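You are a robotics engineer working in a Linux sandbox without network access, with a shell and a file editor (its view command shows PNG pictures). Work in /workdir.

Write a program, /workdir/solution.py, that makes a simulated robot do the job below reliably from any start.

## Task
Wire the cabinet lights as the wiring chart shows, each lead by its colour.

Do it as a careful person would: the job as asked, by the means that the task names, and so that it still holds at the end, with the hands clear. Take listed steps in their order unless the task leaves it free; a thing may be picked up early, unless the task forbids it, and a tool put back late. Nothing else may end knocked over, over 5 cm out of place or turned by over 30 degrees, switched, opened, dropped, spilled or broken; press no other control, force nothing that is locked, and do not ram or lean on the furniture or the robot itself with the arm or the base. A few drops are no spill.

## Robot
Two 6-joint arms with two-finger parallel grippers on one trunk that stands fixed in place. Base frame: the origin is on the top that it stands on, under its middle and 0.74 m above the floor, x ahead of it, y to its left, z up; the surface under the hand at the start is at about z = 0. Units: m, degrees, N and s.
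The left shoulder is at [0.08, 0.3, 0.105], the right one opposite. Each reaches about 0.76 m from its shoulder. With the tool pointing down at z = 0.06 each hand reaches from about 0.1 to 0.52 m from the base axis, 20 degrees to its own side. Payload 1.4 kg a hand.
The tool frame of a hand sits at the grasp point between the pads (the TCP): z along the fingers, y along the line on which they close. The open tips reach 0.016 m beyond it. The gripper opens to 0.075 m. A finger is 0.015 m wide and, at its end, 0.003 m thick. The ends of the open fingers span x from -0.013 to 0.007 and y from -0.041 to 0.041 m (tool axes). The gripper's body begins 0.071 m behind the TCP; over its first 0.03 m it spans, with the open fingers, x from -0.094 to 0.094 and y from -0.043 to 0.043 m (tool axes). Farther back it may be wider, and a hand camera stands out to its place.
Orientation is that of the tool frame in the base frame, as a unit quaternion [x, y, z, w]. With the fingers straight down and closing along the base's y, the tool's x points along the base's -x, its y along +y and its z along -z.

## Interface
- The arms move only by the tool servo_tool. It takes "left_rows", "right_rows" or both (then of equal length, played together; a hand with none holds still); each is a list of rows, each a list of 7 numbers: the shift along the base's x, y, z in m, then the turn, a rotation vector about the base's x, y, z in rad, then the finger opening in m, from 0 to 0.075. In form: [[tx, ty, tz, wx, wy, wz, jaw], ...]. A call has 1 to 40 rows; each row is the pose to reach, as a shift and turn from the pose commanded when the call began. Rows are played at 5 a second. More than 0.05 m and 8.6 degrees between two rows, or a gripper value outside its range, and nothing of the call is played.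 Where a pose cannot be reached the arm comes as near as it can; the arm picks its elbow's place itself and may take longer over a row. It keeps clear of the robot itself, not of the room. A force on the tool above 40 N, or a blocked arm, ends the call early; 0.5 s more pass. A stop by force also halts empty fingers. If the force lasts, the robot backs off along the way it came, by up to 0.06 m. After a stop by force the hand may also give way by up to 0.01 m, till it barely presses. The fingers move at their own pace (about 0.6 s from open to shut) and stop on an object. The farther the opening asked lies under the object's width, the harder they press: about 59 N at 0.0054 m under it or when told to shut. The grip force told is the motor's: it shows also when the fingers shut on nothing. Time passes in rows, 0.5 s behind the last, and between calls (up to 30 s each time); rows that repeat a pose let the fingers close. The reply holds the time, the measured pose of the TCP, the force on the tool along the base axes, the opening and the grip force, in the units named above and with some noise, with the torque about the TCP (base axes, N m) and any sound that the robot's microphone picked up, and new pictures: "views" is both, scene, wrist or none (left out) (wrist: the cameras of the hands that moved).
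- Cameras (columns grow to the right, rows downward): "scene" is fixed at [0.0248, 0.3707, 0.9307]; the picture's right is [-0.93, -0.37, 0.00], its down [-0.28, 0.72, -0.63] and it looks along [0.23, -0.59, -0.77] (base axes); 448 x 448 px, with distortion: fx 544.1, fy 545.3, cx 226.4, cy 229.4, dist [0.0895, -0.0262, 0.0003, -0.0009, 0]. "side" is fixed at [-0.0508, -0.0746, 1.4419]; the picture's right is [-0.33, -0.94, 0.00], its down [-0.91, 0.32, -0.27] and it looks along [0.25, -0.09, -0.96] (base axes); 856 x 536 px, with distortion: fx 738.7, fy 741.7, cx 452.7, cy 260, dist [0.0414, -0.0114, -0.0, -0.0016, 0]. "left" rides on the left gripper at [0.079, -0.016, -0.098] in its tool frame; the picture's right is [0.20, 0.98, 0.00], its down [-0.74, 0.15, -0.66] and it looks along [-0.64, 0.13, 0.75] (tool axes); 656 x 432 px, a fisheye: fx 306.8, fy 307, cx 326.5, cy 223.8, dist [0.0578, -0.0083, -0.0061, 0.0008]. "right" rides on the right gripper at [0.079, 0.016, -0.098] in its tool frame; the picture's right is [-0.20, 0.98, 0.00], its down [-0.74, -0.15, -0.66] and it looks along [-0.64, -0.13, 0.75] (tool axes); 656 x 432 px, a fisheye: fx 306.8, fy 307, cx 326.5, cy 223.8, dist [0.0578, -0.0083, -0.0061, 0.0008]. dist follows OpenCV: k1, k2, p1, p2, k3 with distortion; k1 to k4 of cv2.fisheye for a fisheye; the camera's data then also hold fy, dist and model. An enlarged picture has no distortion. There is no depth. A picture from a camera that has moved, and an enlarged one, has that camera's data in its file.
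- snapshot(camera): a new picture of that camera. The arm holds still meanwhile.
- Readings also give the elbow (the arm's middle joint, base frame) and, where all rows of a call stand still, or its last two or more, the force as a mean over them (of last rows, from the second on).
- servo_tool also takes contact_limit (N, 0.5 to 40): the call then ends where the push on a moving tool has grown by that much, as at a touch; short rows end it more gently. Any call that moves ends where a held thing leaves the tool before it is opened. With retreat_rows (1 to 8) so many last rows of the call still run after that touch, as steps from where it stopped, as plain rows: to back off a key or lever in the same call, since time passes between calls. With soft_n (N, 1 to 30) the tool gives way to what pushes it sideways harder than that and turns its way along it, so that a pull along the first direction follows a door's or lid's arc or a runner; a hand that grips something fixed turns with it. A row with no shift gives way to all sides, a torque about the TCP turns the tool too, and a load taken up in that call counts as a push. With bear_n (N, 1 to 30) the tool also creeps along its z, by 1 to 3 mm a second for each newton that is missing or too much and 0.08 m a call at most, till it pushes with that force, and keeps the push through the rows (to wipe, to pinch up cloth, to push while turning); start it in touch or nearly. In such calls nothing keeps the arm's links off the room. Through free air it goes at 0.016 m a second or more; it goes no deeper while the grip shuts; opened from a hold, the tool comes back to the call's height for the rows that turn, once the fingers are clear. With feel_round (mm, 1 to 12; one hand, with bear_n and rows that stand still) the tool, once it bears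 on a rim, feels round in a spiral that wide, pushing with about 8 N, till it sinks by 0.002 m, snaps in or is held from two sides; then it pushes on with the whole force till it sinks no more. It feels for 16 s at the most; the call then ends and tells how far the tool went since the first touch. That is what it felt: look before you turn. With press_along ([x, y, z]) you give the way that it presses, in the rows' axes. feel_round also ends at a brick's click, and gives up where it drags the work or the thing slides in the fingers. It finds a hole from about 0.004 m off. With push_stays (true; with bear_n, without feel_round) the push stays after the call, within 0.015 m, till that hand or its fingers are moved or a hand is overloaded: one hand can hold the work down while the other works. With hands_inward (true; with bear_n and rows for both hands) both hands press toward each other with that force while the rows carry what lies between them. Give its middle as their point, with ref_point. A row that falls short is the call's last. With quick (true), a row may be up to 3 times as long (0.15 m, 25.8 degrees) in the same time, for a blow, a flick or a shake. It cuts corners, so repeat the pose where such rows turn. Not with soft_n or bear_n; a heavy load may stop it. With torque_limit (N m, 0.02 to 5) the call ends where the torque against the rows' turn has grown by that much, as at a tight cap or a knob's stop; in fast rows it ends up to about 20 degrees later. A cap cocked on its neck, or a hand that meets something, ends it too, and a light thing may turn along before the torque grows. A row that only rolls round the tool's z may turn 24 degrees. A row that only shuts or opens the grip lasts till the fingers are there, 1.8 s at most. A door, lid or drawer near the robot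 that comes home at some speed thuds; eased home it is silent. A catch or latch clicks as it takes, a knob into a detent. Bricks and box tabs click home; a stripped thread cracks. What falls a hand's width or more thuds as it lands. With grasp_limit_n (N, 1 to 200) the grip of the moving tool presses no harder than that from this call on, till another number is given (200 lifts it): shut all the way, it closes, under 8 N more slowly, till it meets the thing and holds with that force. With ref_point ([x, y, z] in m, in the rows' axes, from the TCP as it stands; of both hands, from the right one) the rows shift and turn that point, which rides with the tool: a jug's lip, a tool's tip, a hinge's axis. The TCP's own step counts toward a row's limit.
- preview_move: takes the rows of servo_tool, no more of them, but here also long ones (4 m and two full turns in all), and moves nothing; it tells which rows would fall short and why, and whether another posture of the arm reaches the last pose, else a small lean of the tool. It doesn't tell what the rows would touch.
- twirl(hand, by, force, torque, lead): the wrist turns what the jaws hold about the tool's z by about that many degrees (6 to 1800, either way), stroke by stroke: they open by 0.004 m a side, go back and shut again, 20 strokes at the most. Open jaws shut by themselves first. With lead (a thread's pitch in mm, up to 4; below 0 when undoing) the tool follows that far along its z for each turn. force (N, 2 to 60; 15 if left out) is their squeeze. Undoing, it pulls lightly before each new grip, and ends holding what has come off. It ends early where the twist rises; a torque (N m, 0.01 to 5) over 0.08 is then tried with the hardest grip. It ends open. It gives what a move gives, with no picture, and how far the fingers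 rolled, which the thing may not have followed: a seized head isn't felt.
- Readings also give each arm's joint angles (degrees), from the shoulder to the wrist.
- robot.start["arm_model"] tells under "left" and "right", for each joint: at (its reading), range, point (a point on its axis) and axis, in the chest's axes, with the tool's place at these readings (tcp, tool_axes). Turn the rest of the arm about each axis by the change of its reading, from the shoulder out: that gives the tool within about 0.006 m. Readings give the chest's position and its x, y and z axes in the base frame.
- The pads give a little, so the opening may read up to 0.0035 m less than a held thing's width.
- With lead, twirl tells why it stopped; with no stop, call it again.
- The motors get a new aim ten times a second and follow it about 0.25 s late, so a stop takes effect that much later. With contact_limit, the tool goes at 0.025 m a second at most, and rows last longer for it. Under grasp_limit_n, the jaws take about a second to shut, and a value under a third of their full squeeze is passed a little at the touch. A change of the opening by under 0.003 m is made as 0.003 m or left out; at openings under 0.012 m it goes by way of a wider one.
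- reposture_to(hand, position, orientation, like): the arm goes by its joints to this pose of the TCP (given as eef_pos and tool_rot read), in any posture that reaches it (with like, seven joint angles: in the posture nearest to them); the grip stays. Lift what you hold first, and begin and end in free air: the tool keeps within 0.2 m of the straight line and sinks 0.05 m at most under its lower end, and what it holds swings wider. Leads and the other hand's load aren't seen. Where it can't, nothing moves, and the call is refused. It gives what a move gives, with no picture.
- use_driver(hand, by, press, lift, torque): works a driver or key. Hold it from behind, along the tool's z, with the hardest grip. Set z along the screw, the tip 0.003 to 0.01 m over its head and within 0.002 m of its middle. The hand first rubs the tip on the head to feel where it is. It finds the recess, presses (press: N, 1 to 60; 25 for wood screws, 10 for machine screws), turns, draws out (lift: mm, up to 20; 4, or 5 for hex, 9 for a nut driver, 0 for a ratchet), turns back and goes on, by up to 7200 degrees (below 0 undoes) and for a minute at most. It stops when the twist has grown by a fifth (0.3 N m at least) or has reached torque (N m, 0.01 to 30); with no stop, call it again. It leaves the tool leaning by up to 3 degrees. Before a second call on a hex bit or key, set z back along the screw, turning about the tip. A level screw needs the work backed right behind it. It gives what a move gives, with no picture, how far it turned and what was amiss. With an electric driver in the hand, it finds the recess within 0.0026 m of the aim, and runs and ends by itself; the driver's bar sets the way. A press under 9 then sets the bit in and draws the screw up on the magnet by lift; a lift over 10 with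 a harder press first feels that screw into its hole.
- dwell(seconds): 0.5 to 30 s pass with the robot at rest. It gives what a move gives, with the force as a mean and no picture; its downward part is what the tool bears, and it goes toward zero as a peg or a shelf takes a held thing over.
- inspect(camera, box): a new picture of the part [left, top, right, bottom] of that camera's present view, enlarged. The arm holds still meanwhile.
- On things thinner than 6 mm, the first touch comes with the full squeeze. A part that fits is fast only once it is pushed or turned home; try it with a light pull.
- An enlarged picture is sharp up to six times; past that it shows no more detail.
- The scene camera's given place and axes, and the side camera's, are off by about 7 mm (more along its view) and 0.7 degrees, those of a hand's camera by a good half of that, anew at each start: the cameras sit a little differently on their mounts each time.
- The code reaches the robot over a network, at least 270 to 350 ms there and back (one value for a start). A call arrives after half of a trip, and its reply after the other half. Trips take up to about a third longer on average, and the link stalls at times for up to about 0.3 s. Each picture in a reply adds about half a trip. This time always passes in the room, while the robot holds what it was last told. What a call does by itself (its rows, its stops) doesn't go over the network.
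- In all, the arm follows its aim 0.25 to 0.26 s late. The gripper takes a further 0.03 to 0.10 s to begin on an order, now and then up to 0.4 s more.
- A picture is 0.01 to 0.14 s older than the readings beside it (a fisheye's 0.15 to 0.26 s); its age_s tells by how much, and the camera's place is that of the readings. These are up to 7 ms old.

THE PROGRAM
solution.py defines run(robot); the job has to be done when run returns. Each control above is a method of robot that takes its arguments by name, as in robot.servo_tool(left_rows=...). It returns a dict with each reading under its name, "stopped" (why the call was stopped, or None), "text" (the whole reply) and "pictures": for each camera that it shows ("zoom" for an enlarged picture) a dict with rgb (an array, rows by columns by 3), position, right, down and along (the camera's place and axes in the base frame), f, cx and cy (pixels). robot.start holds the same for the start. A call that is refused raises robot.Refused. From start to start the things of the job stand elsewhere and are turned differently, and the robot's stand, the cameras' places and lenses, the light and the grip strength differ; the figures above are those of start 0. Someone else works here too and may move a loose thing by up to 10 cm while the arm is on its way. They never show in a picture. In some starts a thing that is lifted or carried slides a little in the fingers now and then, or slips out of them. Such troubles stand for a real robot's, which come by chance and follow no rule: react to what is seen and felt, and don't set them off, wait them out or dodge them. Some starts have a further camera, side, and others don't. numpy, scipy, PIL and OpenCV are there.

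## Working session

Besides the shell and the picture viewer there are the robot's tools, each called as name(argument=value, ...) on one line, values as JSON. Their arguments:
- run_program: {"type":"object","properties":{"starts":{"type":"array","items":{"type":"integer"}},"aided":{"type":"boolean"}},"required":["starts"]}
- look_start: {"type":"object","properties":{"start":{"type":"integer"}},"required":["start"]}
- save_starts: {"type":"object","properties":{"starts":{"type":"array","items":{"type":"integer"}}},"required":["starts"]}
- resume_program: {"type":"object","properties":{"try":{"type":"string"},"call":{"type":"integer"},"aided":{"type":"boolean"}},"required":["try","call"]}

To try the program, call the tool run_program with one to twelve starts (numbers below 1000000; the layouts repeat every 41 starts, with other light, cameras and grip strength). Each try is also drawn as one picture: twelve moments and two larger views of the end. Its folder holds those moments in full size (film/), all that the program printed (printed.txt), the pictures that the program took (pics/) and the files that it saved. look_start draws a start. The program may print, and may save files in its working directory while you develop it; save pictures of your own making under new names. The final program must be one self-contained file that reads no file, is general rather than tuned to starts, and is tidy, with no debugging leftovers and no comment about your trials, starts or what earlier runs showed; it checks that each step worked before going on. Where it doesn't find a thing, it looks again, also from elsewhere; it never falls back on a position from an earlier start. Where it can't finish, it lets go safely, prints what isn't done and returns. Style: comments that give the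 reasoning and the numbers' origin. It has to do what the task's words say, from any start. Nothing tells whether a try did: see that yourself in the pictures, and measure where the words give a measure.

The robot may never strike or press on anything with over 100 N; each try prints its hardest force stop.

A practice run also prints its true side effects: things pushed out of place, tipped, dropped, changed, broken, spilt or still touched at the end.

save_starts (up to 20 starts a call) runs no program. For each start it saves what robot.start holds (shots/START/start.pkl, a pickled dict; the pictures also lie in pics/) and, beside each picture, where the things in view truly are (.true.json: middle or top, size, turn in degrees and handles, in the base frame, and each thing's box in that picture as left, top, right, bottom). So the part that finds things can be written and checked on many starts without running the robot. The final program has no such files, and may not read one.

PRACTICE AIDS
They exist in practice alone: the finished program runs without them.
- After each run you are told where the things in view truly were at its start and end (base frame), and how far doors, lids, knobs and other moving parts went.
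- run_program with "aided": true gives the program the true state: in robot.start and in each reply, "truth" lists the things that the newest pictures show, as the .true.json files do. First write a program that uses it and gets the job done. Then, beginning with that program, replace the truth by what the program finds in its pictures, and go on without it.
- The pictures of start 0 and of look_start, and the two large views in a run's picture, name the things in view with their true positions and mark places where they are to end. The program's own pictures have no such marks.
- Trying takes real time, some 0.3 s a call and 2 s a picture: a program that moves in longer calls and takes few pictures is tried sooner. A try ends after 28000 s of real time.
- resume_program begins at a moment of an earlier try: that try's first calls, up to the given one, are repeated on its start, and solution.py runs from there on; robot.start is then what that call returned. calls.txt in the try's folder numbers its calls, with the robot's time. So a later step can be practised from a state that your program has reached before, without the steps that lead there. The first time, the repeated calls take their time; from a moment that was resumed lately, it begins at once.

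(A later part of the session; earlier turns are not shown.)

```bash
cd /workdir; cat parts/p7_grip.py parts/p8_bench.py dev/dbg.py dev/full.py dev/ev.sh
```

```text
# ---------------------------------------------------------------------------
# Grips
# ---------------------------------------------------------------------------

JAWS = 0.028, 0.021  # 8 mm clear on each side of a plug, or 4.5 mm where there is less room
CARRY_HEIGHT = 0.07  # of a plug; the units and the plugs in them end at 0.045
# A leaning hand reaches farther and keeps its broad fingers off the units; an upright one sees the plug better.
LEANS = np.array([22, 30, 16, 36]) * DEG
FINGER_WIDTH, FINGER_SLOPE, GRIP_DEPTH = 13 * MM, 42 * DEG, 5 * MM  # the tips end 1 mm above the mat
CAMERA_PLACE = np.array([0.079, 0, -0.098])
GRIPPER_BODY = np.array([(x, y, z) for x in (-94, 94) for y in (-43, 43) for z in (-71, -101)]) * MM


def plugging_grip(lean):
    """The tool in the plug's frame: as far forward as leaves the fingers 2.5 mm off the unit at the end."""
    rise = (UNIT_TOP - SOCKET_HEIGHT) * MM + GRIP_DEPTH - FINGER_WIDTH * np.sin(lean)
    corner = -2.5 * MM - FINGER_WIDTH * np.cos(lean) - rise * np.tan(FINGER_SLOPE - lean)
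    R = tool_axes(0, lean)
    return Pose(corner * X - GRIP_DEPTH * Z - R @ FINGER_TIP, R)


def pinching_grip(lean, turn):
    """The tool in a frame on the table, facing along its x (turn 0) or against it, with the tips at the mat."""
    R = tool_axes(turn, lean)
    middle = R @ (FINGER_TIP - FINGER_WIDTH / 2 * X)
    return Pose((0.5 * MM + FINGER_WIDTH / 2 * abs(np.sin(lean))) * Z - middle, R)


def centred(grip):
    """The grip that closing fingers make of this one: they push the plug to their middle and square it."""
    R = rot(Z * -np.arctan(np.tan(heading_of(grip)))) @ grip.R
    return Pose(grip(FINGER_TIP) * [1, 0, 1] - R @ FINGER_TIP, R)


def seated(socket, gap=0.0):
    """A plug's pose at a socket, this far out."""
    return Pose(socket_place(socket) - gap * X, np.eye(3))


def at_height(pose, height):
    return Pose([*pose.t[:2], height], pose.R)


def over_mat(socket, grip):
    """Where to hold a plug before its socket so that the hand's camera sees all of it against the mat."""
    sight = PLUG_TIP - grip(CAMERA_PLACE)
    return seated(socket, SOCKET_HEIGHT * MM * sight[0] / -sight[2] + 0.025)


def hand_points(opening):
    """Points all over the fingers and the gripper's body, in the tool's frame."""
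    fingers = [(part + Y * opening / 2) * [1, side, 1] for part in FINGER_PARTS for side in (-1, 1)]
    return np.concatenate([filled(part, 9) for part in fingers + [GRIPPER_BODY]])


def on_rail(points, margin):
    """Whether any of the points is that near to the rail, which is taken as one block."""
    x, y, z = points.T
    return np.any((x > -margin) & (np.abs(y) < BOARD_END * MM + margin) & (z < UNIT_TOP * MM + margin))


def under_plug(points, socket):
    """Whether any of the points is in or under a plug in this socket, or the stiff first inch of its cable."""
    x, y, z = (points - socket_place(socket)).T
    return np.any((x > -0.06) & (np.abs(y) < PLUG_RADIUS + 3 * MM) & (z < PLUG_RADIUS + 3 * MM))


PLUG_SHAPE = np.r_[PlugModel.BARREL[::8], PlugModel.BODY[::4], PlugModel.SLEEVE[::4]]


# ---------------------------------------------------------------------------
# What is where
# ---------------------------------------------------------------------------

SURE = 0.67  # a plug in plain view scores more than this; crossed cables and shadows less
CLEAN = 0.08  # a cable across the strips beside a plug covers 0.1 to 0.3 of them


class Bench:
    """The arms, and what their cameras have shown of the sockets and of the table."""

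    def __init__(self, robot):
        self.robot = robot
        self.calibration = Calibration(robot.start)
        self.arms = [Arm(robot, self.calibration, hand) for hand in HANDS]
        self.working = list(self.arms)  # the arms that are not parked
        self.unchecked = list(self.arms)  # the arms whose camera has not yet been set by its fingertips
        self.wiring = {}  # socket: colour
        self.filled = set()  # the sockets that were seen to hold their plug
        self.views = []  # of the table, since anything on it was last moved
        self.looked_at = []  # the spots of those views
        self.sightings = []  # of loose plugs; older ones stay until their place is seen again
        self.failures = []  # the sightings with which a step went wrong

    def find_rail(self):
        pictures = [Picture(self.robot.start["pictures"][hand]) for hand in HANDS]
        for arm, picture in zip(self.arms, pictures):
            blank_out_hand(picture, arm.read, arm.opening, 0.04)
        self.calibration.state[:3] = search_rail(pictures)[0]
        return any([arm.locate(picture) for arm, picture in zip(self.arms, pictures)])

    def park(self, arm):
        side = np.sign(arm.chain.points[0][1])
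        rest = Pose([0.3, 0.34 * side, 0.17], tool_axes(10 * DEG * side, 5 * DEG))
        arm.move(self.calibration.rail().inverse() @ rest)

    def use(self, arm):
        """Gets the other arm out of this one's way."""
        for other in self.working:
            if other is not arm:
                self.park(other)
        self.working = [arm]

    def nearest_arms(self, point):
        """The arms by their distance from a point; the one at work is worth 5 cm."""
        return sorted(self.arms, key=lambda arm: np.linalg.norm(arm.shoulder() - point) - 0.05 * (arm in self.working))

    def hover_over(self, spot):
        """Brings a hand's camera over a spot; gives that arm, or None if neither reaches."""
        spot = np.r_[spot[:2], 0]
        for height, lean, share in ((0.23, 0, 0), (0.23, 0, 0.5), (0.23, 10, 0.5), (0.2, 0, 0.5), (0.2, 10, 1),
                                    (0.2, 20, 1), (0.2, 30, 1), (0.23, -15, 1)):
            for arm in self.nearest_arms(spot):
                R = tool_axes(share * np.arctan2(*(spot - arm.shoulder())[1::-1]), lean * DEG)
                sight = R @ rot(-Y * 18 * DEG) @ Z  # the middle of what the fingers leave free of the picture
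                pose = Pose(spot + sight * height / sight[2] - R @ CAMERA_PLACE, R)
                if arm.reaches(pose, spare=2 * DEG):
                    self.use(arm)
                    if not arm.stays_clear(pose):
                        continue
                    arm.jaw = 0.075
                    arm.move(pose)
                    if arm in self.unchecked and self.calibration.learn_fingertips(
                            arm.hand, arm.take(FINGER_TIP, 220), arm.opening):
                        self.unchecked.remove(arm)
                    return arm
        return None

    def look_at(self, spot):
        """Looks at the table round a spot, unless that has just been done. True if it did."""
        if any(np.linalg.norm(np.subtract(spot[:2], other)) < 0.05 for other in self.looked_at):
            return False
        self.looked_at.append(spot[:2])
        self.sightings = [old for old in self.sightings
                          if old.view in self.views or np.linalg.norm(old.pose.t[:2] - spot[:2]) > 0.05]
        arm = self.hover_over(spot)
        if arm:
            picture = arm.take()
            arm.locate(picture)
            self.add_view(picture)
            note(self, "survey", arm, [picture])  #D
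        return bool(arm)

    def add_view(self, picture):
        for socket in self.filled:
            picture.blank_out(seated(socket)(PLUG_SHAPE[::2]), 0.01)
        view = TableView(picture)
        self.views.append(view)
        self.sightings = [old for old in self.sightings if old.view in self.views or not view.shows(old.pose)]
        self.sightings += [new for colour in COLOURS for new in view.plugs[colour]]

    def forget_views(self):
        self.views, self.looked_at = [], []

    def sockets_of(self, colour):
        """A lead's sockets, the left one first."""
        return [socket for socket in self.wiring if self.wiring[socket] == colour]

    def open_sockets(self, colour):
        return [socket for socket in self.sockets_of(colour) if socket not in self.filled]

    def tries(self, sighting):
        return sum(old.colour == sighting.colour and overlap(old.pose, sighting.pose) for old in self.failures)

    def loose(self, colour, fresh=False):
        """The likeliest sightings of a lead's loose plugs, as many as there can be."""
        def merit(one):
            return (one.score - 0.1 * self.tries(one) - 0.15 * (one.view not in self.views)
                    - 0.2 * max(one.view.slant(one.pose.t) - 1.3, 0))

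        found = [one for one in self.sightings if one.colour == colour and (one.view in self.views or not fresh)]
        return distinct(sorted(found, key=merit, reverse=True))[:len(self.open_sockets(colour))]

    def survey(self):
        """Looks along the whole rail."""
        for y in (0.33, 0.11, -0.11, -0.33):
            self.look_at((-0.14, y))

    def find(self, colour):
        """A lead's loose plugs, each newly seen from above: looked for where they were, then farther and farther off."""
        wanted, places = len(self.open_sockets(colour)), [socket_place(socket) for socket in self.sockets_of(colour)]
        known = [one.pose.t for one in self.loose(colour)] or places
        spots = [(x, y) for x in (-0.09, -0.19, -0.29) for y in np.arange(-0.54, 0.55, 0.18)]
        spots.sort(key=lambda spot: np.linalg.norm(spot - np.mean(known, 0)[:2]) + 0.5 * abs(spot[0] + 0.13))
        if wanted == 1:  # it cannot be farther from the plug that is in than the lead is long
            anchor = next(socket_place(socket) for socket in self.sockets_of(colour) if socket in self.filled)
            spots = [spot for spot in spots if np.linalg.norm(spot - anchor[:2]) < LEAD_LENGTH + 0.05]
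        searched = 0
        for spot in spots:
            for _ in range(3):
                unclear = [one for one in self.loose(colour) if one.view not in self.views
                           or one.view.slant(one.pose.t) > 1.45 or one.score < SURE]
                if not any(self.look_at(one.pose(PLUG_MIDDLE) - 0.02 * X) for one in unclear):
                    break
            found = self.loose(colour, fresh=True)
            sure = [one for one in found if one.score > SURE]
            if len(sure) == wanted or (sure and searched >= 2) or (found and searched >= 4):
                break
            searched += self.look_at(spot)
        return self.loose(colour, fresh=True)

    def clutter(self, frame, radius, jaw):
        """How much lies where the fingers would come down on both sides of a frame, in the steepest view of it."""
        for view in sorted(self.views, key=lambda view: view.slant(frame.t)):
            share, seen = view.beside(frame, radius, jaw / 2 + 5 * MM)
            if seen > 0.7:
                return share
        return 2 * CLEAN

    def bareness(self, points):
        """The share of these places on the table that a present view shows to be bare; unseen ones count half."""
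        seen = np.array([view.read(view.seen, points) for view in self.views])
        covered = np.array([view.read(view.covered, points) for view in self.views])
        return 1 - ((covered.sum(0) + 0.005) / (seen.sum(0) + 0.01)).mean(-1)

    def check(self, *sockets, toward=0.0):
        """Looks from above at sockets; gives for each how far its plug stands out, or None if it is empty."""
        middle = np.mean([socket_place(socket) for socket in sockets], 0)
        spot = middle + [-0.085, toward, 0]
        arm = self.hover_over(spot) or self.hover_over(middle - 0.11 * X)
        if not arm:
            raise Setback(f"no hand can look at {sockets[0]}")
        wide = arm.take()
        close = [arm.take(arm.pose().inverse()(seated(socket)(PLUG_MIDDLE)), 140) for socket in sockets]
        if not arm.locate(wide, *close):
            raise Setback("the rail is not to be seen")
        gaps = {}
        for socket, picture in zip(sockets, close):
            plug, agreement = fit_plug(None, [picture, wide], seated(socket),
                                       [3 * MM, 0.5 * MM, 0.4 * MM, 1e-4, 2 * DEG, 2 * DEG], PLUG_TIP)
            # The outline agrees by 0.55 to 0.95 where a plug is, and by less than 0.25 where none is.
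            gaps[socket] = -plug.t[0] if agreement > 0.38 else None
            (self.filled.discard if gaps[socket] is None else self.filled.add)(socket)
            print("  check", self.robot.n, socket, round(agreement, 2), mm(plug.t - socket_place(socket)), dg(rotvec(plug.R)), held_truth(self, socket))  #D
        note(self, "check", arm, [wide, *close], self.wiring[socket], plug)  #D
        self.looked_at.append(spot[:2])
        self.add_view(wide)
        return gaps

import pickle, time
class Logger:
    def __init__(s,robot):
        s._r=robot; s.start=robot.start; s.Refused=robot.Refused; s.log=[('start',{},dict(robot.start))]; s.truth=robot.start.get('truth'); s.n=0
    def __getattr__(s,name):
        def f(**k):
            t0=time.time(); o=getattr(s._r,name)(**k); s.n+=1; s.log.append((name,k,dict(o,real=time.time()-t0))); s.truth=o.get('truth',s.truth); return o
        return f
    def save(s): pickle.dump(s.log,open('log.pkl','wb'))
def mm(v): return np.round(np.asarray(v)*1000,1)
def dg(v): return np.round(np.asarray(v)/DEG,1)
class Replay(Logger):
    """answers the first n calls from an earlier log, then goes live"""
    def __init__(s,robot,run,n):
        s.old=pickle.load(open(f'/workdir/runs/{run}/log.pkl','rb'))[:n+1]
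        s._r=robot; s.start=s.old[0][2]; s.Refused=robot.Refused; s.log=[s.old[0]]; s.truth=s.start.get('truth'); s.n=0
    def __getattr__(s,name):
        def f(**k):
            s.n+=1
            if s.n<len(s.old):
                assert s.old[s.n][0]==name,(s.n,name,s.old[s.n][0]); o=s.old[s.n][2]
            else: o=getattr(s._r,name)(**k)
            s.log.append((name,k,dict(o))); s.truth=o.get('truth',s.truth); return o
        return f
def brief(o,h):
    return ' | '.join(l for l in o['text'].split('\n') if not l.startswith(('chest','left' if h=='right' else 'right',h+'_joint',h+'_elbow',h+' joints',h+'_tool_rot')))
def run(robot):
    import sys,traceback
    robot=Logger(robot); out=sys.stdout; sys.stdout=open('out.txt','w'); t0=time.time()
    try: run2(robot)
    except Exception: traceback.print_exc(file=sys.stdout); out.write(traceback.format_exc()[-600:])
    finally:
        sys.stdout.flush(); sys.stdout=out; robot.save(); print('real',round(time.time()-t0),'cpu',round(time.process_time()))
NOTES=[]
def note(b,tag,arm,pictures,colour=None,*plugs):
    p=pictures[0]; t=arm.pose()
    NOTES.append(dict(tag=tag,n=p.n,k=len(pictures),hand=arm.hand,cam=(p.pose.t,p.pose.R),tool=(t.t,t.R),opening=arm.opening,state=b.calibration.state.copy(),truth=b.robot.truth,colour=colour,plugs=[(q.t,q.R) for q in plugs],done=set(b.filled)))
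def held_truth(b,socket):
    out=''
    for t in b.robot.truth or []:
        if t['name']==b.wiring[socket]+' plug':
            c=b.calibration.rail().inverse()(t['centre'])-socket_place(socket)
            if np.linalg.norm(c)<0.04 and c[2]>-0.015: out+='T(%.0f %.0f %.1f; %.0f %.0f)'%(*mm(c),t['yaw'],t['tilt'])
    return out
def chart_pictures(job):
    b=job.bench
    for hd,y in ((0,0),(-20,0.1),(20,-0.1)):
        P=Pose([-0.08,y,0.15],tool_axes(hd*DEG,50*DEG))
        for arm in b.nearest_arms(P.t):
            if arm.reaches(P):
                b.use(arm); arm.jaw=0.075; arm.move(P); p=arm.take(); arm.locate(p); note(b,'chart',arm,[p]); return
def run2(robot):
    job=Job(robot)
    try: job.run()
    finally:
        pickle.dump(NOTES,open('notes.pkl','wb')); sys_out.write(f'done {len(job.bench.filled)} calls {robot.n} setbacks {sum(job.setbacks.values())}\n')
import sys; sys_out=sys.stdout
#!/bin/bash
# top-level events of a run
grep -E "^(plug in|aside|SETBACK|Trace)|pop|stop in|UNSEEN|missed|in recov|preview" runs/$1/out.txt | sed -E 's/ +/ /g; s/\.[0-9]+( |\])/\1/g; s/array//; s/the //g; s/; commanded.*//; s/stopped in row//' | cut -c1-${2:-125}
```

```bash
cd /workdir; cat parts/p2a_calib.py parts/p2b_fit.py parts/p3_rail.py
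```

```text
# ---------------------------------------------------------------------------
# The arms, and where they truly are
# ---------------------------------------------------------------------------

class Chain:
    """One arm's kinematics, from robot.start["arm_model"], in the base frame."""

    JOINTS = [0, 1, 3, 4, 5, 6]  # the third of the seven listed joints is fixed

    def __init__(self, start, hand):
        model = start["arm_model"][hand]
        chest = Pose(start["chest position"], np.array(start["chest axes"]).T)
        self.rest = np.array(model["at"])[self.JOINTS] * DEG
        self.low, self.high = np.array(model["range"])[self.JOINTS].T * DEG
        self.points = chest(np.array(model["point"])[self.JOINTS])
        self.axes = unit(np.array(model["axis"])[self.JOINTS] @ chest.R.T)
        self.tool = chest @ Pose(model["tcp"], Rotation.from_matrix(np.array(model["tool_axes"]).T).as_matrix())

    def forward(self, angles):
        """The tool's pose, the joints' places, and the tool's shift and turn per joint angle."""
        link, points, axes = Pose(np.zeros(3), np.eye(3)), [], []
        for point, axis, turn in zip(self.points, self.axes, angles - self.rest):
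            points.append(link(point))
            axes.append(link.R @ axis)
            R = rot(axis * turn)
            link = link @ Pose(point - R @ point, R)
        tool, points, axes = link @ self.tool, np.array(points), np.array(axes)
        return tool, points, np.r_[np.cross(axes, tool.t - points).T, axes.T]

    def solve(self, pose, angles=None):
        """Joint angles for a pose, and whether they reach it."""
        angles = self.rest if angles is None else angles
        weight = np.array([1, 1, 1, 0.2, 0.2, 0.2])  # a radian counts as a hand's length
        for _ in range(40):
            tool, _, jacobian = self.forward(angles)
            miss, jacobian = weight * tool.step_to(pose), weight[:, None] * jacobian
            if np.linalg.norm(miss) < 0.3 * MM:
                return angles, True
            step = np.linalg.solve(jacobian.T @ jacobian + 1e-4 * np.eye(6), jacobian.T @ miss)
            angles = np.clip(angles + step * min(1, 0.4 / np.abs(step).max()), self.low, self.high)
        return angles, False

    def weight_torques(self, tool, points, jacobian):
        """Rough gravity torques; the links are taken as about a kilogram each."""
        middles = (points[1] + points[2]) / 2, (points[2] + points[3]) / 2, (points[5] + tool.t) / 2
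        torques = np.zeros(6)
        for last, middle in zip((2, 3, 6), middles):
            torques[:last] += dot(jacobian[3:, :last].T, np.cross(middle - points[:last], -11 * Z))
        return torques


class Calibration:
    """A Kalman filter that turns motor readings into true poses in the rail's frame.

    Its state is the rail's place (x, y, turn) and, for each arm, six joint offsets, six
    joint sags per N m, and the shift and turn of the camera on its mount.
    """

    SPREAD = np.r_[[2 * DEG] * 6, [0.1 * DEG] * 3, [0.8 * DEG] * 3, [3.5 * MM] * 3, [0.4 * DEG] * 3]
    # What no such model foretells, the play of the joints: the scatter of its residuals on the rail.
    PLAY = np.array([0.7 * MM] * 3 + [0.3 * DEG] * 3)

    def __init__(self, start):
        self.chains = {hand: Chain(start, hand) for hand in HANDS}
        self.part = {hand: slice(3 + 18 * i, 21 + 18 * i) for i, hand in enumerate(HANDS)}
        self.mounts = {hand: read_pose(start, hand).inverse() @ Picture(start["pictures"][hand]).pose
                       for hand in HANDS}
        self.state = np.zeros(39)
        self.spread = np.diag(np.r_[20 * MM, 20 * MM, 3 * DEG, self.SPREAD, self.SPREAD] ** 2)

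    def rail(self):
        """The rail's frame in the base frame."""
        return Pose([*self.state[:2], 0], rot(Z * self.state[2]))

    def mount(self, hand):
        """The camera in the tool's frame."""
        return self.mounts[hand].moved(self.state[self.part[hand]][12:])

    def true_pose(self, hand, read, angles):
        """The tool in the rail's frame, and how its camera moves with the filter's state."""
        chain, errors = self.chains[hand], self.state[self.part[hand]]
        ideal, points, jacobian = chain.forward(angles)
        torques = chain.weight_torques(ideal, points, jacobian)
        bent = chain.forward(angles + errors[:6] + errors[6:12] * torques)[0]
        to_rail = self.rail().inverse()
        tool = to_rail @ read.moved(ideal.step_to(bent))

        joints = np.r_[to_rail.R @ jacobian[:3], to_rail.R @ jacobian[3:]]
        lever = -tool.R @ self.mounts[hand].t
        mount = np.block([[tool.R, np.cross(tool.R.T, lever).T], [np.zeros((3, 3)), tool.R]])
        effect = np.zeros((6, 39))
        effect[:3, :2] = -to_rail.R[:, :2]
        effect[:, 2] = np.r_[-np.cross(Z, tool.t), -Z]
        effect[:, self.part[hand]] = np.c_[joints, joints * torques, mount]
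        return tool, effect

    def reading_for(self, hand, target, angles=None):
        """The reading that puts the tool truly at target, its joint angles, and whether it is in reach."""
        rail = self.rail()
        read = goal = rail @ target
        for _ in range(2):
            angles, reached = self.chains[hand].solve(read, angles)
            read = read.moved((rail @ self.true_pose(hand, read, angles)[0]).step_to(goal))
        return read, angles, reached

    def learn(self, effect, prior, found, posterior):
        """Takes in that a quantity with this prior spread turned out to be found +- posterior."""
        gain = self.spread @ effect.T @ np.linalg.inv(prior)
        self.state = self.state + gain @ found
        self.spread = self.spread - gain @ (prior - posterior) @ gain.T

    def learn_fingertips(self, hand, picture, opening):
        """Corrects the camera's place on the hand by where the two fingertips show."""
        picture.pose = self.mount(hand)
        tips = np.array([FINGER_TIP + side * Y * (opening / 2 + FINGER_END) for side in (-1, 1)])
        found = [find_fingertip(picture, tip) for tip in tips]
        if any(pixel is None for pixel in found):
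            return False
        expected = picture.project(tips)
        effect = np.zeros((4, 39))
        for k in range(6):
            picture.pose = self.mount(hand).moved(1e-4 * np.eye(6)[k])
            effect[:, self.part[hand].start + 12 + k] = (picture.project(tips) - expected).ravel() / 1e-4
        noise = (0.002 * picture.f[0]) ** 2 * np.eye(4)  # 0.3 mm at the tips
        known = effect @ self.spread @ effect.T
        miss = (np.array(found) - expected).ravel()
        if miss @ np.linalg.solve(known + noise, miss) > 30:
            return False
        self.learn(effect, known + noise, miss, np.zeros((4, 4)))
        return True


def read_pose(reply, hand):
    return Pose(reply[hand + "_eef_pos"], Rotation.from_quat(reply[hand + "_tool_rot"]).as_matrix())


# The finger, in the tool's frame, as its own camera and the other hand's show it. The near corner
# of its tip is the point that stands out in a picture; its far edge slopes away at 42 degrees.
FINGER_TIP = np.array([7, 0, 16]) * MM
FINGER_END = 2.2 * MM  # from the pad's face to the middle of the rounded end
FINGER_PARTS = [np.array(corners) * MM for corners in (
    [(7, 0, 16), (7, 3.3, 16), (-6, 0, 16), (-6, 3.3, 16), (7, 0, -6), (7, 6.5, -6), (-26, 0, -6)],
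    [(7, 0, -6), (7, 6.5, -6), (-26, 0, -6), (7, 0, -75), (7, 26, -50), (7, 26, -75), (-68, 0, -50)])]
PALM = np.array([(x, y, z) for x in (8, 20) for y in (-48, 48) for z in (-64, -125)]) * MM


def find_fingertip(picture, tip):
    """The outermost pixel of the dark finger near where its tip is expected, against a lighter ground."""
    pixel = picture.project(tip)
    outward = unit(picture.project(tip + MM * Z) - pixel)
    reach = 0.09 * picture.f[0]  # 12 mm at the tips: over three times the mount's error
    v, u = np.indices(picture.light.shape)
    near = np.hypot(u - pixel[0], v - pixel[1]) < reach
    finger, ground = np.percentile(picture.light[near], [4, 70])
    if ground < finger + 0.35:
        return None
    dark = (near & (picture.light < (finger + ground) / 2)
            & (picture.blue < np.percentile(picture.blue[near], 70) - 0.1))
    count, labels, stats, _ = cv2.connectedComponentsWithStats(dark.astype(np.uint8))
    if count < 2:
        return None
    pixels = np.argwhere(labels == 1 + stats[1:, cv2.CC_STAT_AREA].argmax())[:, ::-1]
    height = pixels @ outward
    cap = pixels[height > height.max() - 0.002 * picture.f[0] - 0.5].mean(0)
    cap = cap + outward * (height.max() - cap @ outward)
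    return cap if np.linalg.norm(cap - pixel) < 0.85 * reach else None


def blank_out_hand(picture, tool, opening, margin):
    for side in (-1, 1):
        for part in FINGER_PARTS:
            picture.blank_out(tool((part + Y * opening / 2) * [1, side, 1]), margin)
    picture.blank_out(tool(PALM), margin)



# ---------------------------------------------------------------------------
# Fitting a thing's outline to pictures
# ---------------------------------------------------------------------------
# The camera's pose is given, and corrected, in the frame of the thing.

EDGE_FULL = 0.15  # a rise of the logarithm over 1.5 px that counts as a clear edge


def pixel_motion(picture, points, pivot):
    """How the points' pixels move as the camera shifts and turns about the pivot: n x 2 x 6."""
    pixels = picture.project(points)
    steps = [-1e-5 * axis for axis in np.eye(3)] + [-1e-5 * np.cross(axis, points - pivot) for axis in np.eye(3)]
    return np.stack([(picture.project(points + step) - pixels) / 1e-5 for step in steps], -1)


def outline_guesses(model, picture, pivot, prior, random):
    """A few camera corrections that lay the model's outline on edges, searched over the prior's whole range."""
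    points, along, out, contrast = model.outline(picture)
    if len(points) < 20:
        return []
    pixels, _, normal = normals(picture, points, along, out)
    motion = pixel_motion(picture, points, pivot)
    root = np.linalg.cholesky(prior)
    reach = np.median(np.linalg.norm(motion @ root, axis=(1, 2)))
    guesses, width = np.zeros((1, 6)), 1.3
    for blur in [b for b in (7, 4.5, 3, 2) if b < reach]:
        trials = guesses[random.integers(len(guesses), size=2500)] + width * random.normal(size=(2500, 6))
        moved = (pixels + np.einsum("nij,kj->kni", motion @ root, trials)).astype(np.float32)
        rise = 0
        for channel, image in enumerate((picture.light, picture.blue)):
            smooth = cv2.GaussianBlur(image, (0, 0), blur)
            for axis in (0, 1):
                slope = cv2.Sobel(smooth, cv2.CV_32F, 1 - axis, axis, scale=blur / 8) * picture.usable
                rise = rise + cv2.remap(slope, moved, None, cv2.INTER_NEAREST) * contrast[:, channel] * normal[:, axis]
        score = np.tanh(rise / 0.2).sum(1) - 0.5 * dot(trials, trials)
        guesses, width = trials[np.argsort(-score)[:40]], min(0.6 * width, blur / reach)
    return [root @ guess for guess in guesses[:40:10]]


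def settle_outline(model, pictures, start, pivot, prior, step, reaches):
    """Refines a camera correction on the nearest edges; gives it, its spread and the outline's agreement."""
    stiffness = np.linalg.inv(prior)
    for reach in reaches:
        rows, misses, weights, expected = [], [], [], 0
        for picture in pictures:
            picture.pose = start.moved(step, pivot)
            points, along, out, contrast = model.outline(picture)
            if not len(points):
                continue
            pixels, tangent, normal = normals(picture, points, along, out)
            scale = 1 if picture.fisheye else 2  # an enlarged picture's edges are wider
            offsets = np.arange(-reach * scale, reach * scale + 0.1, 0.5)
            offset, height = peaks(contrast[:, :1] * slopes(picture.light, pixels, tangent, normal, offsets)
                                   + contrast[:, 1:] * slopes(picture.blue, pixels, tangent, normal, offsets), offsets)
            rows.append(np.einsum("ni,nij->nj", normal, pixel_motion(picture, points, pivot)) / scale)
            misses.append(offset / scale)
            weights.append(np.where(height > 0.25 * EDGE_FULL, np.minimum(height / EDGE_FULL, 1), 0))
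            expected += len(points)
        if expected < 20:
            return step, prior, 0.0
        rows, misses, weights = map(np.concatenate, (rows, misses, weights))
        change, noise = np.zeros(6), max(0.3 * reach, 0.6)
        for _ in range(6):
            trust = weights / (noise ** 2 + 3 * (misses - rows @ change) ** 2)
            information = rows.T @ (rows * trust[:, None]) + stiffness
            change = np.linalg.solve(information, rows.T @ (trust * misses) - stiffness @ step)
        step = step + change
    agreement = (weights * (np.abs(misses - rows @ change) < 0.8)).sum() / expected
    return step, np.linalg.inv(information), agreement


def fit_outline(model, pictures, start, pivot, prior):
    """The correction of the camera's pose that the model in its pictures asks for; searched in the first."""
    for picture in pictures:
        picture.pose = start
    guesses = outline_guesses(model, pictures[0], pivot, prior, np.random.default_rng(0))
    fits = [settle_outline(model, pictures[:1], start, pivot, prior, guess, (6, 4, 3, 2))
            for guess in [np.zeros(6)] + [guess for guess in guesses if guess.any()]]
    step = max(fits, key=lambda fit: fit[2] - 0.002 * fit[0] @ np.linalg.solve(prior, fit[0]))[0]
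    return settle_outline(model, pictures, start, pivot, prior, step, (3, 2, 1.5))

# ---------------------------------------------------------------------------
# The rail
# ---------------------------------------------------------------------------
# Its frame: the origin is on the table under the middle of the row of sockets, x goes into the
# sockets, y to the left, z up. The sizes (mm) come from fitting this model to hand pictures of it.

BOARD_FRONT, BOARD_BACK, BOARD_END, BOARD_TOP = 2.3, 100.4, 430, 15.2
UNIT_TOP, SOCKET_HEIGHT, SOCKET_RADIUS = 43.3, 29.5, 2.8
# left end, right end, depth, rounding, finish
UNITS = [(410, 340.2, 70.5, 2.3, "metal"), (300, 150, 56, 3.3, "white"), (109.4, 9.6, 56, 3.3, "dark"),
         (-30.4, -229.6, 56.2, 2.3, "metal"), (-270, -399.5, 56.2, 2.3, "metal")]
DIFFUSERS = [(-38.2, -221.8), (-277.8, -391.9)]  # the bars' white strips: x from 24 to 50.2
SOCKETS = {"SPOT IN": 375, "DRIVER A": 264.5, "DRIVER B": 184.4, "DIMMER IN": 85.5, "DIMMER OUT": 33.6,
           "LONG BAR IN": -60.3, "LONG BAR LINK": -200, "SHORT BAR IN": -335}
# How lightness and blueness rise on crossing an outline outward.
CONTRASTS = {"board": (-0.5, 1.0), "metal": (1.0, -1.0), "dark": (1.0, 0.0), "bright": (-1.0, 0.0)}


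def socket_place(name):
    return np.array([0, SOCKETS[name], SOCKET_HEIGHT]) * MM


class RailModel:
    """Points on the edges of the rail that can show as outlines."""

    def __init__(self):
        rows = []

        def edge(start, end, faces, kind, rounding=0.0, gap=5.0):
            start, end = np.array(start, float), np.array(end, float)
            count = max(2, round(np.linalg.norm(end - start) / gap))
            for share in (np.arange(count) + 0.5) / count:
                rows.append([*(start + share * (end - start)), *unit(end - start), *faces[0], *faces[1],
                             rounding, *CONTRASTS[kind]])

        def circle(middle, radius, axis, count, kind):
            for angle in np.arange(count) * 2 * np.pi / count:
                out = rot(axis * angle) @ Y
                rows.append([*(middle + radius * out), *np.cross(axis, out), *out, *out, 0, *CONTRASTS[kind]])

        front, back, end, top = BOARD_FRONT, BOARD_BACK, BOARD_END, BOARD_TOP
        edge((front, end, 0), (front, -end, 0), (-X, -Z), "board", gap=7)
        edge((back, end, top), (back, -end, top), (X, Z), "board", gap=10)
        for side in (1, -1):
            edge((front, side * end, top), (back, side * end, top), (side * Y, Z), "board")
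            edge((front, side * end, 0), (back, side * end, 0), (side * Y, -Z), "board")
            edge((front, side * end, 0), (front, side * end, top), (side * Y, -X), "board", gap=3)
        for left, right, depth, r, finish in UNITS:
            if finish == "white":  # too like the board to give an outline
                continue
            left, right, near, far, low, high = left - r, right + r, 0.7 + r, depth - r, 15.7 + r, UNIT_TOP - r
            edge((near, left, low), (near, right, low), (-X, -Z), finish, r)
            edge((far, left, high), (far, right, high), (X, Z), finish, r)
            for y, out in ((left, Y), (right, -Y)):
                edge((near, y, low), (near, y, high), (out, -X), finish, r, gap=3)
                edge((far, y, low), (far, y, high), (out, X), finish, r)
                edge((near, y, high), (far, y, high), (out, Z), finish, r)
                edge((near, y, low), (far, y, low), (out, -Z), finish, r)
        for left, right in DIFFUSERS:
            for x, out in ((24, -X), (50.2, X)):
                edge((x, left, 44.6), (x, right, 44.6), (out, out), "bright")
            for y, out in ((left, Y), (right, -Y)):
                edge((24, y, 44.6), (50.2, y, 44.6), (out, out), "bright", gap=4)
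        circle(np.array([44.1, SOCKETS["SPOT IN"], 44.6]), 21.1, Z, 28, "bright")  # the spot's lens
        for y in SOCKETS.values():
            circle(np.array([0, y, SOCKET_HEIGHT]), SOCKET_RADIUS, X, 12, "dark")
        rows = np.array(rows)
        self.points, self.along = rows[:, :3] * MM, rows[:, 3:6]
        self.faces, self.rounding, self.contrast = (rows[:, 6:9], rows[:, 9:12]), rows[:, 12:13] * MM, rows[:, 13:]

    def outline(self, picture):
        """The outline points that the picture should show: places, directions, outward normals, contrasts."""
        eye = picture.pose.t
        out = unit(np.cross(self.along, self.points - eye))
        out *= np.sign(dot(out, self.faces[0] + self.faces[1]))[:, None]
        points = self.points + self.rounding * out
        shown = (dot(out, self.faces[0]) > -0.02) & (dot(out, self.faces[1]) > -0.02)
        shown &= (np.linalg.norm(points - eye, axis=1) < 0.45) & picture.sees(picture.project(points))
        for left, right, depth, _, _ in UNITS:  # hidden behind a unit, taken a little smaller for its rounding
            box = np.array([[1.8, right + 1.3, BOARD_TOP], [depth - 1.3, left - 1.3, UNIT_TOP - 1.3]]) * MM
            cuts = (box[:, None] - points) / (eye - points + 1e-12)
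            enter, leave = cuts.min(0).max(1), cuts.max(0).min(1)
            shown &= ~((leave > enter) & (enter > 0.03))
        return points[shown], self.along[shown], out[shown], self.contrast[shown]


RAIL = RailModel()


def mat_blueness(picture):
    """The mat is the one large blue thing; this is its blueness under the camera's colour cast."""
    blue = picture.blue[(picture.usable > 0) & (picture.blue > 0.1)]
    return float(np.median(blue)) if len(blue) > 500 else 0.4


def search_rail(pictures):
    """The rail's rough x, y and turn in the base frame, from pictures placed in that frame, best first.

    The pictures are laid flat at the units' half height and matched, at every turn, with a pale
    board that has a dark dimmer on it and mat before it and at its ends.
    """
    cell = 5 * MM
    xs, ys = np.arange(0.0, 0.9, cell), np.arange(-0.9, 0.9, cell)
    ground = np.stack(np.broadcast_arrays(xs[:, None], ys[None], 0.03), -1)
    mat, pale, dark = np.zeros((3, len(xs), len(ys)), np.float32)
    for picture in pictures:
        pixels = picture.project(ground)
        seen = picture.sees(pixels) & (np.linalg.norm(ground - picture.pose.t, axis=-1) < 0.5)
        level = mat_blueness(picture)
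        blue = sample(picture.blue, pixels) - level
        light = sample(picture.light, pixels) - np.median(picture.light[picture.blue > level - 0.1])
        plain = seen & (blue < -0.2) & (blue > -0.8)
        mat += seen * np.where(blue > -0.2, 1, -1)
        pale += seen * np.where(plain & (light > -0.5), 1, -1)
        dark += seen * np.where(plain & (light < -0.5), 1, -0.3)
    found = []
    offsets = np.stack(np.broadcast_arrays(np.arange(-95, 96)[:, None], np.arange(-95, 96)[None], 0), -1) * cell
    for turn in np.arange(-60, 61, 3) * DEG:
        x, y = np.moveaxis(offsets @ rot(Z * turn) / MM, -1, 0)[:2]
        dimmer = (x > 0) & (x < 60) & (y > UNITS[2][1]) & (y < UNITS[2][0])
        board = (x > 0) & (x < BOARD_BACK) & (np.abs(y) < BOARD_END)
        around = (x > -50) & (x < BOARD_BACK) & (np.abs(y) < BOARD_END + 40) & ~board
        score = sum(cv2.filter2D(layer, -1, weight.astype(np.float32), borderType=cv2.BORDER_CONSTANT)
                    for layer, weight in ((mat, around), (pale, 0.5 * (board & ~dimmer)), (dark, 2.0 * dimmer)))
        i, j = np.unravel_index(score.argmax(), score.shape)
        found.append((score[i, j], xs[i], ys[j], turn))
    return [np.array(place[1:]) for place in sorted(found, reverse=True)]
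```

```bash
cd /workdir; cat parts/p4_plug.py
```

```text
# ---------------------------------------------------------------------------
# The plugs
# ---------------------------------------------------------------------------
# A plug's frame: the origin is the middle of the body's front face, x runs out along the barrel.

COLOURS = ("black", "grey", "red", "white")
PLUG_RADIUS, BODY_LENGTH, BARREL_LENGTH = 6 * MM, 26 * MM, 10 * MM
LEAD_LENGTH = 0.33
PLUG_TIP, PLUG_MIDDLE = X * BARREL_LENGTH, -X * BODY_LENGTH / 2


def lathe(profile):
    """Points on the rings of a turned solid; the profile lists x and radius in mm."""
    angles = np.arange(32) * np.pi / 16
    return np.array([(x, r * np.cos(a), r * np.sin(a)) for x, r in profile for a in angles]) * MM


class PlugModel:
    """The outline of a plug of one colour against the mat, or with no colour against whatever lies behind it."""

    BODY = lathe([(0.2, 5.2), (-0.2, 5.8), (-1, 6.1), (-25.4, 6.1), (-26.2, 5.8), (-26.6, 5.2)])
    SLEEVE = lathe([(-26.6, 4.1), (-36, 2.9)])
    BARREL = lathe([(0, 2.75), (8.6, 2.75), (9.6, 2.3), (10, 1.6)])
    CABLE = lathe([(-35, 2.6), (-50, 4.5)])  # where it may be: it only hides
    # Every plug is less blue than the mat; black and white ones differ in lightness too.
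    CONTRAST = {"black": (0.7, 0.7), "grey": (0.0, 2.0), "red": (0.0, 0.7), "white": (-0.7, 1.2)}

    def __init__(self, colour):
        self.contrast = self.CONTRAST.get(colour)

    def outline(self, picture):
        parts = self.BODY, self.SLEEVE, self.BARREL, self.CABLE
        pixels = [picture.project(part).astype(np.float32) for part in parts]
        hulls = [cv2.convexHull(part, returnPoints=False)[:, 0] for part in pixels]
        points, along, out = [], [], []
        for k in (0, 1):
            corners = parts[k][hulls[k]]
            corners = np.r_[corners, corners[:1]]
            way = np.r_[0, np.cumsum(np.linalg.norm(np.diff(picture.project(corners), axis=0), axis=1))]
            marks = np.linspace(0, way[-1], 90 if k == 0 else 40, endpoint=False)
            before, here, after = (np.stack([np.interp(marks + d, way[:-1], corners[:-1, i], period=way[-1])
                                             for i in range(3)], -1) for d in (-way[-1] / 200, 0, way[-1] / 200))
            free = picture.sees(picture.project(here))
            for other in set(range(4)) - {k}:
                hull = pixels[other][hulls[other]]
                free &= [cv2.pointPolygonTest(hull, pixel.tolist(), True) < -1 for pixel in picture.project(here)]
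            side = unit(np.cross(after - before, here - picture.pose.t))
            points.append(here[free])
            along.append(unit(after - before)[free])
            out.append((side * np.sign(dot(side, here - parts[k].mean(0)))[:, None])[free])
        points, along, out = map(np.concatenate, (points, along, out))
        if self.contrast:
            return points, along, out, np.tile(self.contrast, (len(points), 1))
        outside, inside = (picture.project(points + offset * MM * out) for offset in (1.5, -1.5))
        rise = np.stack([sample(image, outside) - sample(image, inside) for image in (picture.light, picture.blue)], -1)
        return points, along, out, unit(rise * [1, 2]) * [1, 2]


def fit_plug(colour, pictures, plug, spread, pivot=PLUG_MIDDLE):
    """A plug's pose, refined within this spread (shift and turn in its own axes), and the outline's agreement."""
    camera = pictures[0].pose
    start = plug.inverse() @ camera
    step, _, agreement = fit_outline(PlugModel(colour), pictures, start, pivot, np.diag(np.square(spread)))
    for picture in pictures:
        picture.pose = camera
    return camera @ start.moved(step, pivot).inverse(), agreement


def ramp(values, low, high):
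    return np.clip((values - low) / (high - low), 0, 1)


def zone(xs, ys):
    return np.array([(x, y) for x in xs for y in ys]) * MM


class TableView:
    """A picture laid flat on the table before the rail, a millimetre a cell, and sorted by colour."""

    RANGE = 320  # cells from the camera's foot
    # Strips along a plug, counted from the middle of its body: on it, and just clear of it.
    BODY, BESIDE = zone(range(-10, 11, 4), (3.2, 4.2)), zone(range(-14, 15, 4), (10,))
    SLEEVE, CABLE, NECK = zone((-22, -19, -16), (-2, 0, 2)), zone(range(-41, -26, 3), (0,)), zone((-31, -27, -23), (6,))

    def __init__(self, picture):
        self.eye = eye = picture.pose.t
        self.corner = np.round(eye[:2] / MM) - self.RANGE
        cells = np.moveaxis(np.indices((2 * self.RANGE,) * 2), 0, -1)
        places = np.dstack([(cells + self.corner) * MM, np.full(cells.shape[:2], PLUG_RADIUS)])
        pixels = picture.project(places).astype(np.float32)
        light, blue, usable = (cv2.remap(image, pixels, None, cv2.INTER_LINEAR)
                               for image in (picture.light, picture.blue, picture.usable))
        ground = eye + (places - eye) * eye[2] / (eye[2] - PLUG_RADIUS)
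        on_board = ground[..., 0] > 0
        steep = np.linalg.norm(places - eye, axis=-1) < 2.1 * eye[2]  # flatter views smear a plug too much
        seen = (usable > 0) & ~on_board & steep
        self.seen = seen.astype(np.float32)

        # The mat's own look, which light and shade change from place to place, is a wide
        # mean over what is most like it.
        mat = seen & (blue > (np.percentile(blue[seen], 70) if seen.any() else 0) - 0.15)
        for _ in range(3):
            share = cv2.blur(mat.astype(np.float32), (51, 51)) + 0.02
            mat_light, mat_blue = ((cv2.blur(image * mat, (51, 51)) + 0.02 * (image * mat).sum() / max(mat.sum(), 1))
                                   / share for image in (light, blue))
            lighter, greyer = light - mat_light, mat_blue - blue
            mat = seen & (np.abs(lighter) < 0.25) & (greyer < 0.07)

        # Against the mat, in logarithms: black is 0.9 darker, white 0.55 lighter, grey as light as the
        # mat; these three are 0.1 to 0.3 less blue, and red 1.2. The limits lie about half way.
        red = ramp(greyer, 0.45, 0.8)
        black, white = ramp(-lighter, 0.4, 0.7) * (1 - red), ramp(lighter, 0.15, 0.35) * (1 - red)
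        fringes = cv2.dilate(np.maximum(red, np.maximum(black, white)), np.ones((3, 3)))
        grey = ramp(greyer, 0.04, 0.12) * (1 - fringes)
        self.maps = {name: (layer * self.seen).astype(np.float32)
                     for name, layer in zip(COLOURS, (black, grey, red, white))}
        glow = cv2.dilate(red, np.ones((15, 15)))  # red things tint the mat beside them
        self.covered = np.max([red, black, white, grey * (1 - glow)], 0) * self.seen
        self.plugs = {colour: self.find_plugs(colour) for colour in COLOURS}

    def read(self, layer, points):
        return sample(layer, (points[..., :2] / MM - self.corner)[..., ::-1])

    def shows(self, plug):
        """Whether the view takes in all of a plug that lies there, and the mat round it."""
        return self.read(self.seen, plug(np.c_[zone((-45, -20, 0), (-12, 12)), np.zeros(6)])).min() > 0.5

    def slant(self, point):
        """How flat the line of sight to a point on the table is: 1 from straight above, 2 at 60 degrees."""
        return np.linalg.norm(point - self.eye) / self.eye[2]

    def beside(self, frame, radius, reach):
        """The covered share of the strips on both sides of a round thing that lies along a frame's x."""
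        sight = frame.inverse()(self.eye)
        edge = radius * np.hypot(1, sight[1] / sight[2]) + 3.5 * MM  # seen aslant it is wider, and blurred
        ys = np.linspace(edge, max(reach, edge + 3 * MM), 4) / MM
        points = frame(np.c_[zone(range(-12, 13, 2), np.r_[ys, -ys]), np.zeros(104)])
        seen = self.read(self.seen, points).mean()
        return self.read(self.covered, points).mean() / max(seen, 0.01), seen

    def match(self, layer, wide, middles, headings):
        """How much like a plug the layer is at each of these places and headings: 1 at best."""
        view = np.r_[middles.mean(0), PLUG_RADIUS] - self.eye
        axis = np.c_[np.cos(headings), np.sin(headings), 0 * headings]
        across = unit(np.cross(axis, view))
        across = across - view * across[:, 2:] / view[2]  # a round thing seen aslant lies wider on the table

        def mean(image, strip):
            offsets = strip[:, :1] * axis[:, None, :2] + strip[:, 1:] * across[:, None, :2]
            return self.read(image, middles[:, None, None] + offsets).mean(-1)

        def sides(image, strip):
            return np.array([mean(image, strip * [1, side]) for side in (-1, 1)])

        tail, head = mean(wide, self.CABLE), mean(wide, -self.CABLE)
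        unseen = 1 - sides(self.seen, self.BESIDE).min(0)
        return (0.7 * sides(layer, self.BODY).min(0) + 0.2 * tail - 0.3 * head - 0.2 * unseen
                + 0.1 * (mean(layer, self.SLEEVE) - mean(layer, -self.SLEEVE))
                - 0.4 * sides(layer, self.BESIDE).max(0) - 0.3 * sides(layer, self.NECK).mean(0))

    def find_plugs(self, colour):
        """The loose plugs of a colour, best first."""
        layer = self.maps[colour]
        wide = cv2.dilate(layer, np.ones((3, 3)))  # a cable may bend away a little
        thick = cv2.GaussianBlur(layer, (0, 0), 4.5)
        grid, found = zone(range(-3, 4), range(-3, 4)), []
        for _ in range(10):
            cell = np.array(np.unravel_index(thick.argmax(), thick.shape))
            if thick[tuple(cell)] < 0.5:
                break
            cv2.circle(thick, cell[::-1].tolist(), 18, 0, -1)
            middle, heading = (cell + self.corner) * MM, 0.0
            for gap, turns in ((2.0, np.arange(0, 360, 12)), (0.7, np.arange(-9, 10, 3))):
                middles, headings = middle + gap * grid, heading + turns * DEG
                scores = self.match(layer, wide, middles, headings)
                i, j = np.unravel_index(scores.argmax(), scores.shape)
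                middle, heading = middles[i], headings[j]
            if scores[i, j] > 0.45:
                found.append(Sighting(colour, float(scores[i, j]), lying(middle, heading), self))
        return distinct(sorted(found, key=lambda sighting: -sighting.score))

    def trace(self, colour, plug):
        """Frames on the table along a plug's cable, 5 mm apart, with x toward the plug."""
        point, heading, frames = plug(-36 * MM * X), heading_of(plug), []
        turns, ahead = np.arange(-24, 25, 6) * DEG, np.array([2.5, 5, 7.5, 10])[:, None, None] * MM
        for _ in range(20):
            ways = -np.c_[np.cos(heading + turns), np.sin(heading + turns), 0 * turns]
            scores = self.read(self.maps[colour], point + ahead * ways).mean(0) - 0.2 * np.abs(turns)
            if scores.max() < 0.3:
                break
            point, heading = point + 5 * MM * ways[scores.argmax()], heading + turns[scores.argmax()]
            frames.append(Pose(point * [1, 1, 0], rot(Z * heading)))
        return frames


Sighting = namedtuple("Sighting", "colour score pose view")


def lying(middle, heading):
    """The pose of a plug on the table."""
    R = rot(Z * heading)
    return Pose(np.r_[middle[:2], PLUG_RADIUS] - R @ PLUG_MIDDLE, R)


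def overlap(plug, other):
    """Whether two plugs would lie in each other."""
    line = np.outer(np.linspace(-30 * MM, 0, 7), X)
    return np.linalg.norm(plug(line)[:, None] - other(line), axis=-1).min() < 8 * MM


def distinct(sightings):
    """The first sighting of each plug."""
    return [one for k, one in enumerate(sightings) if not any(overlap(one.pose, other.pose) for other in sightings[:k])]
```

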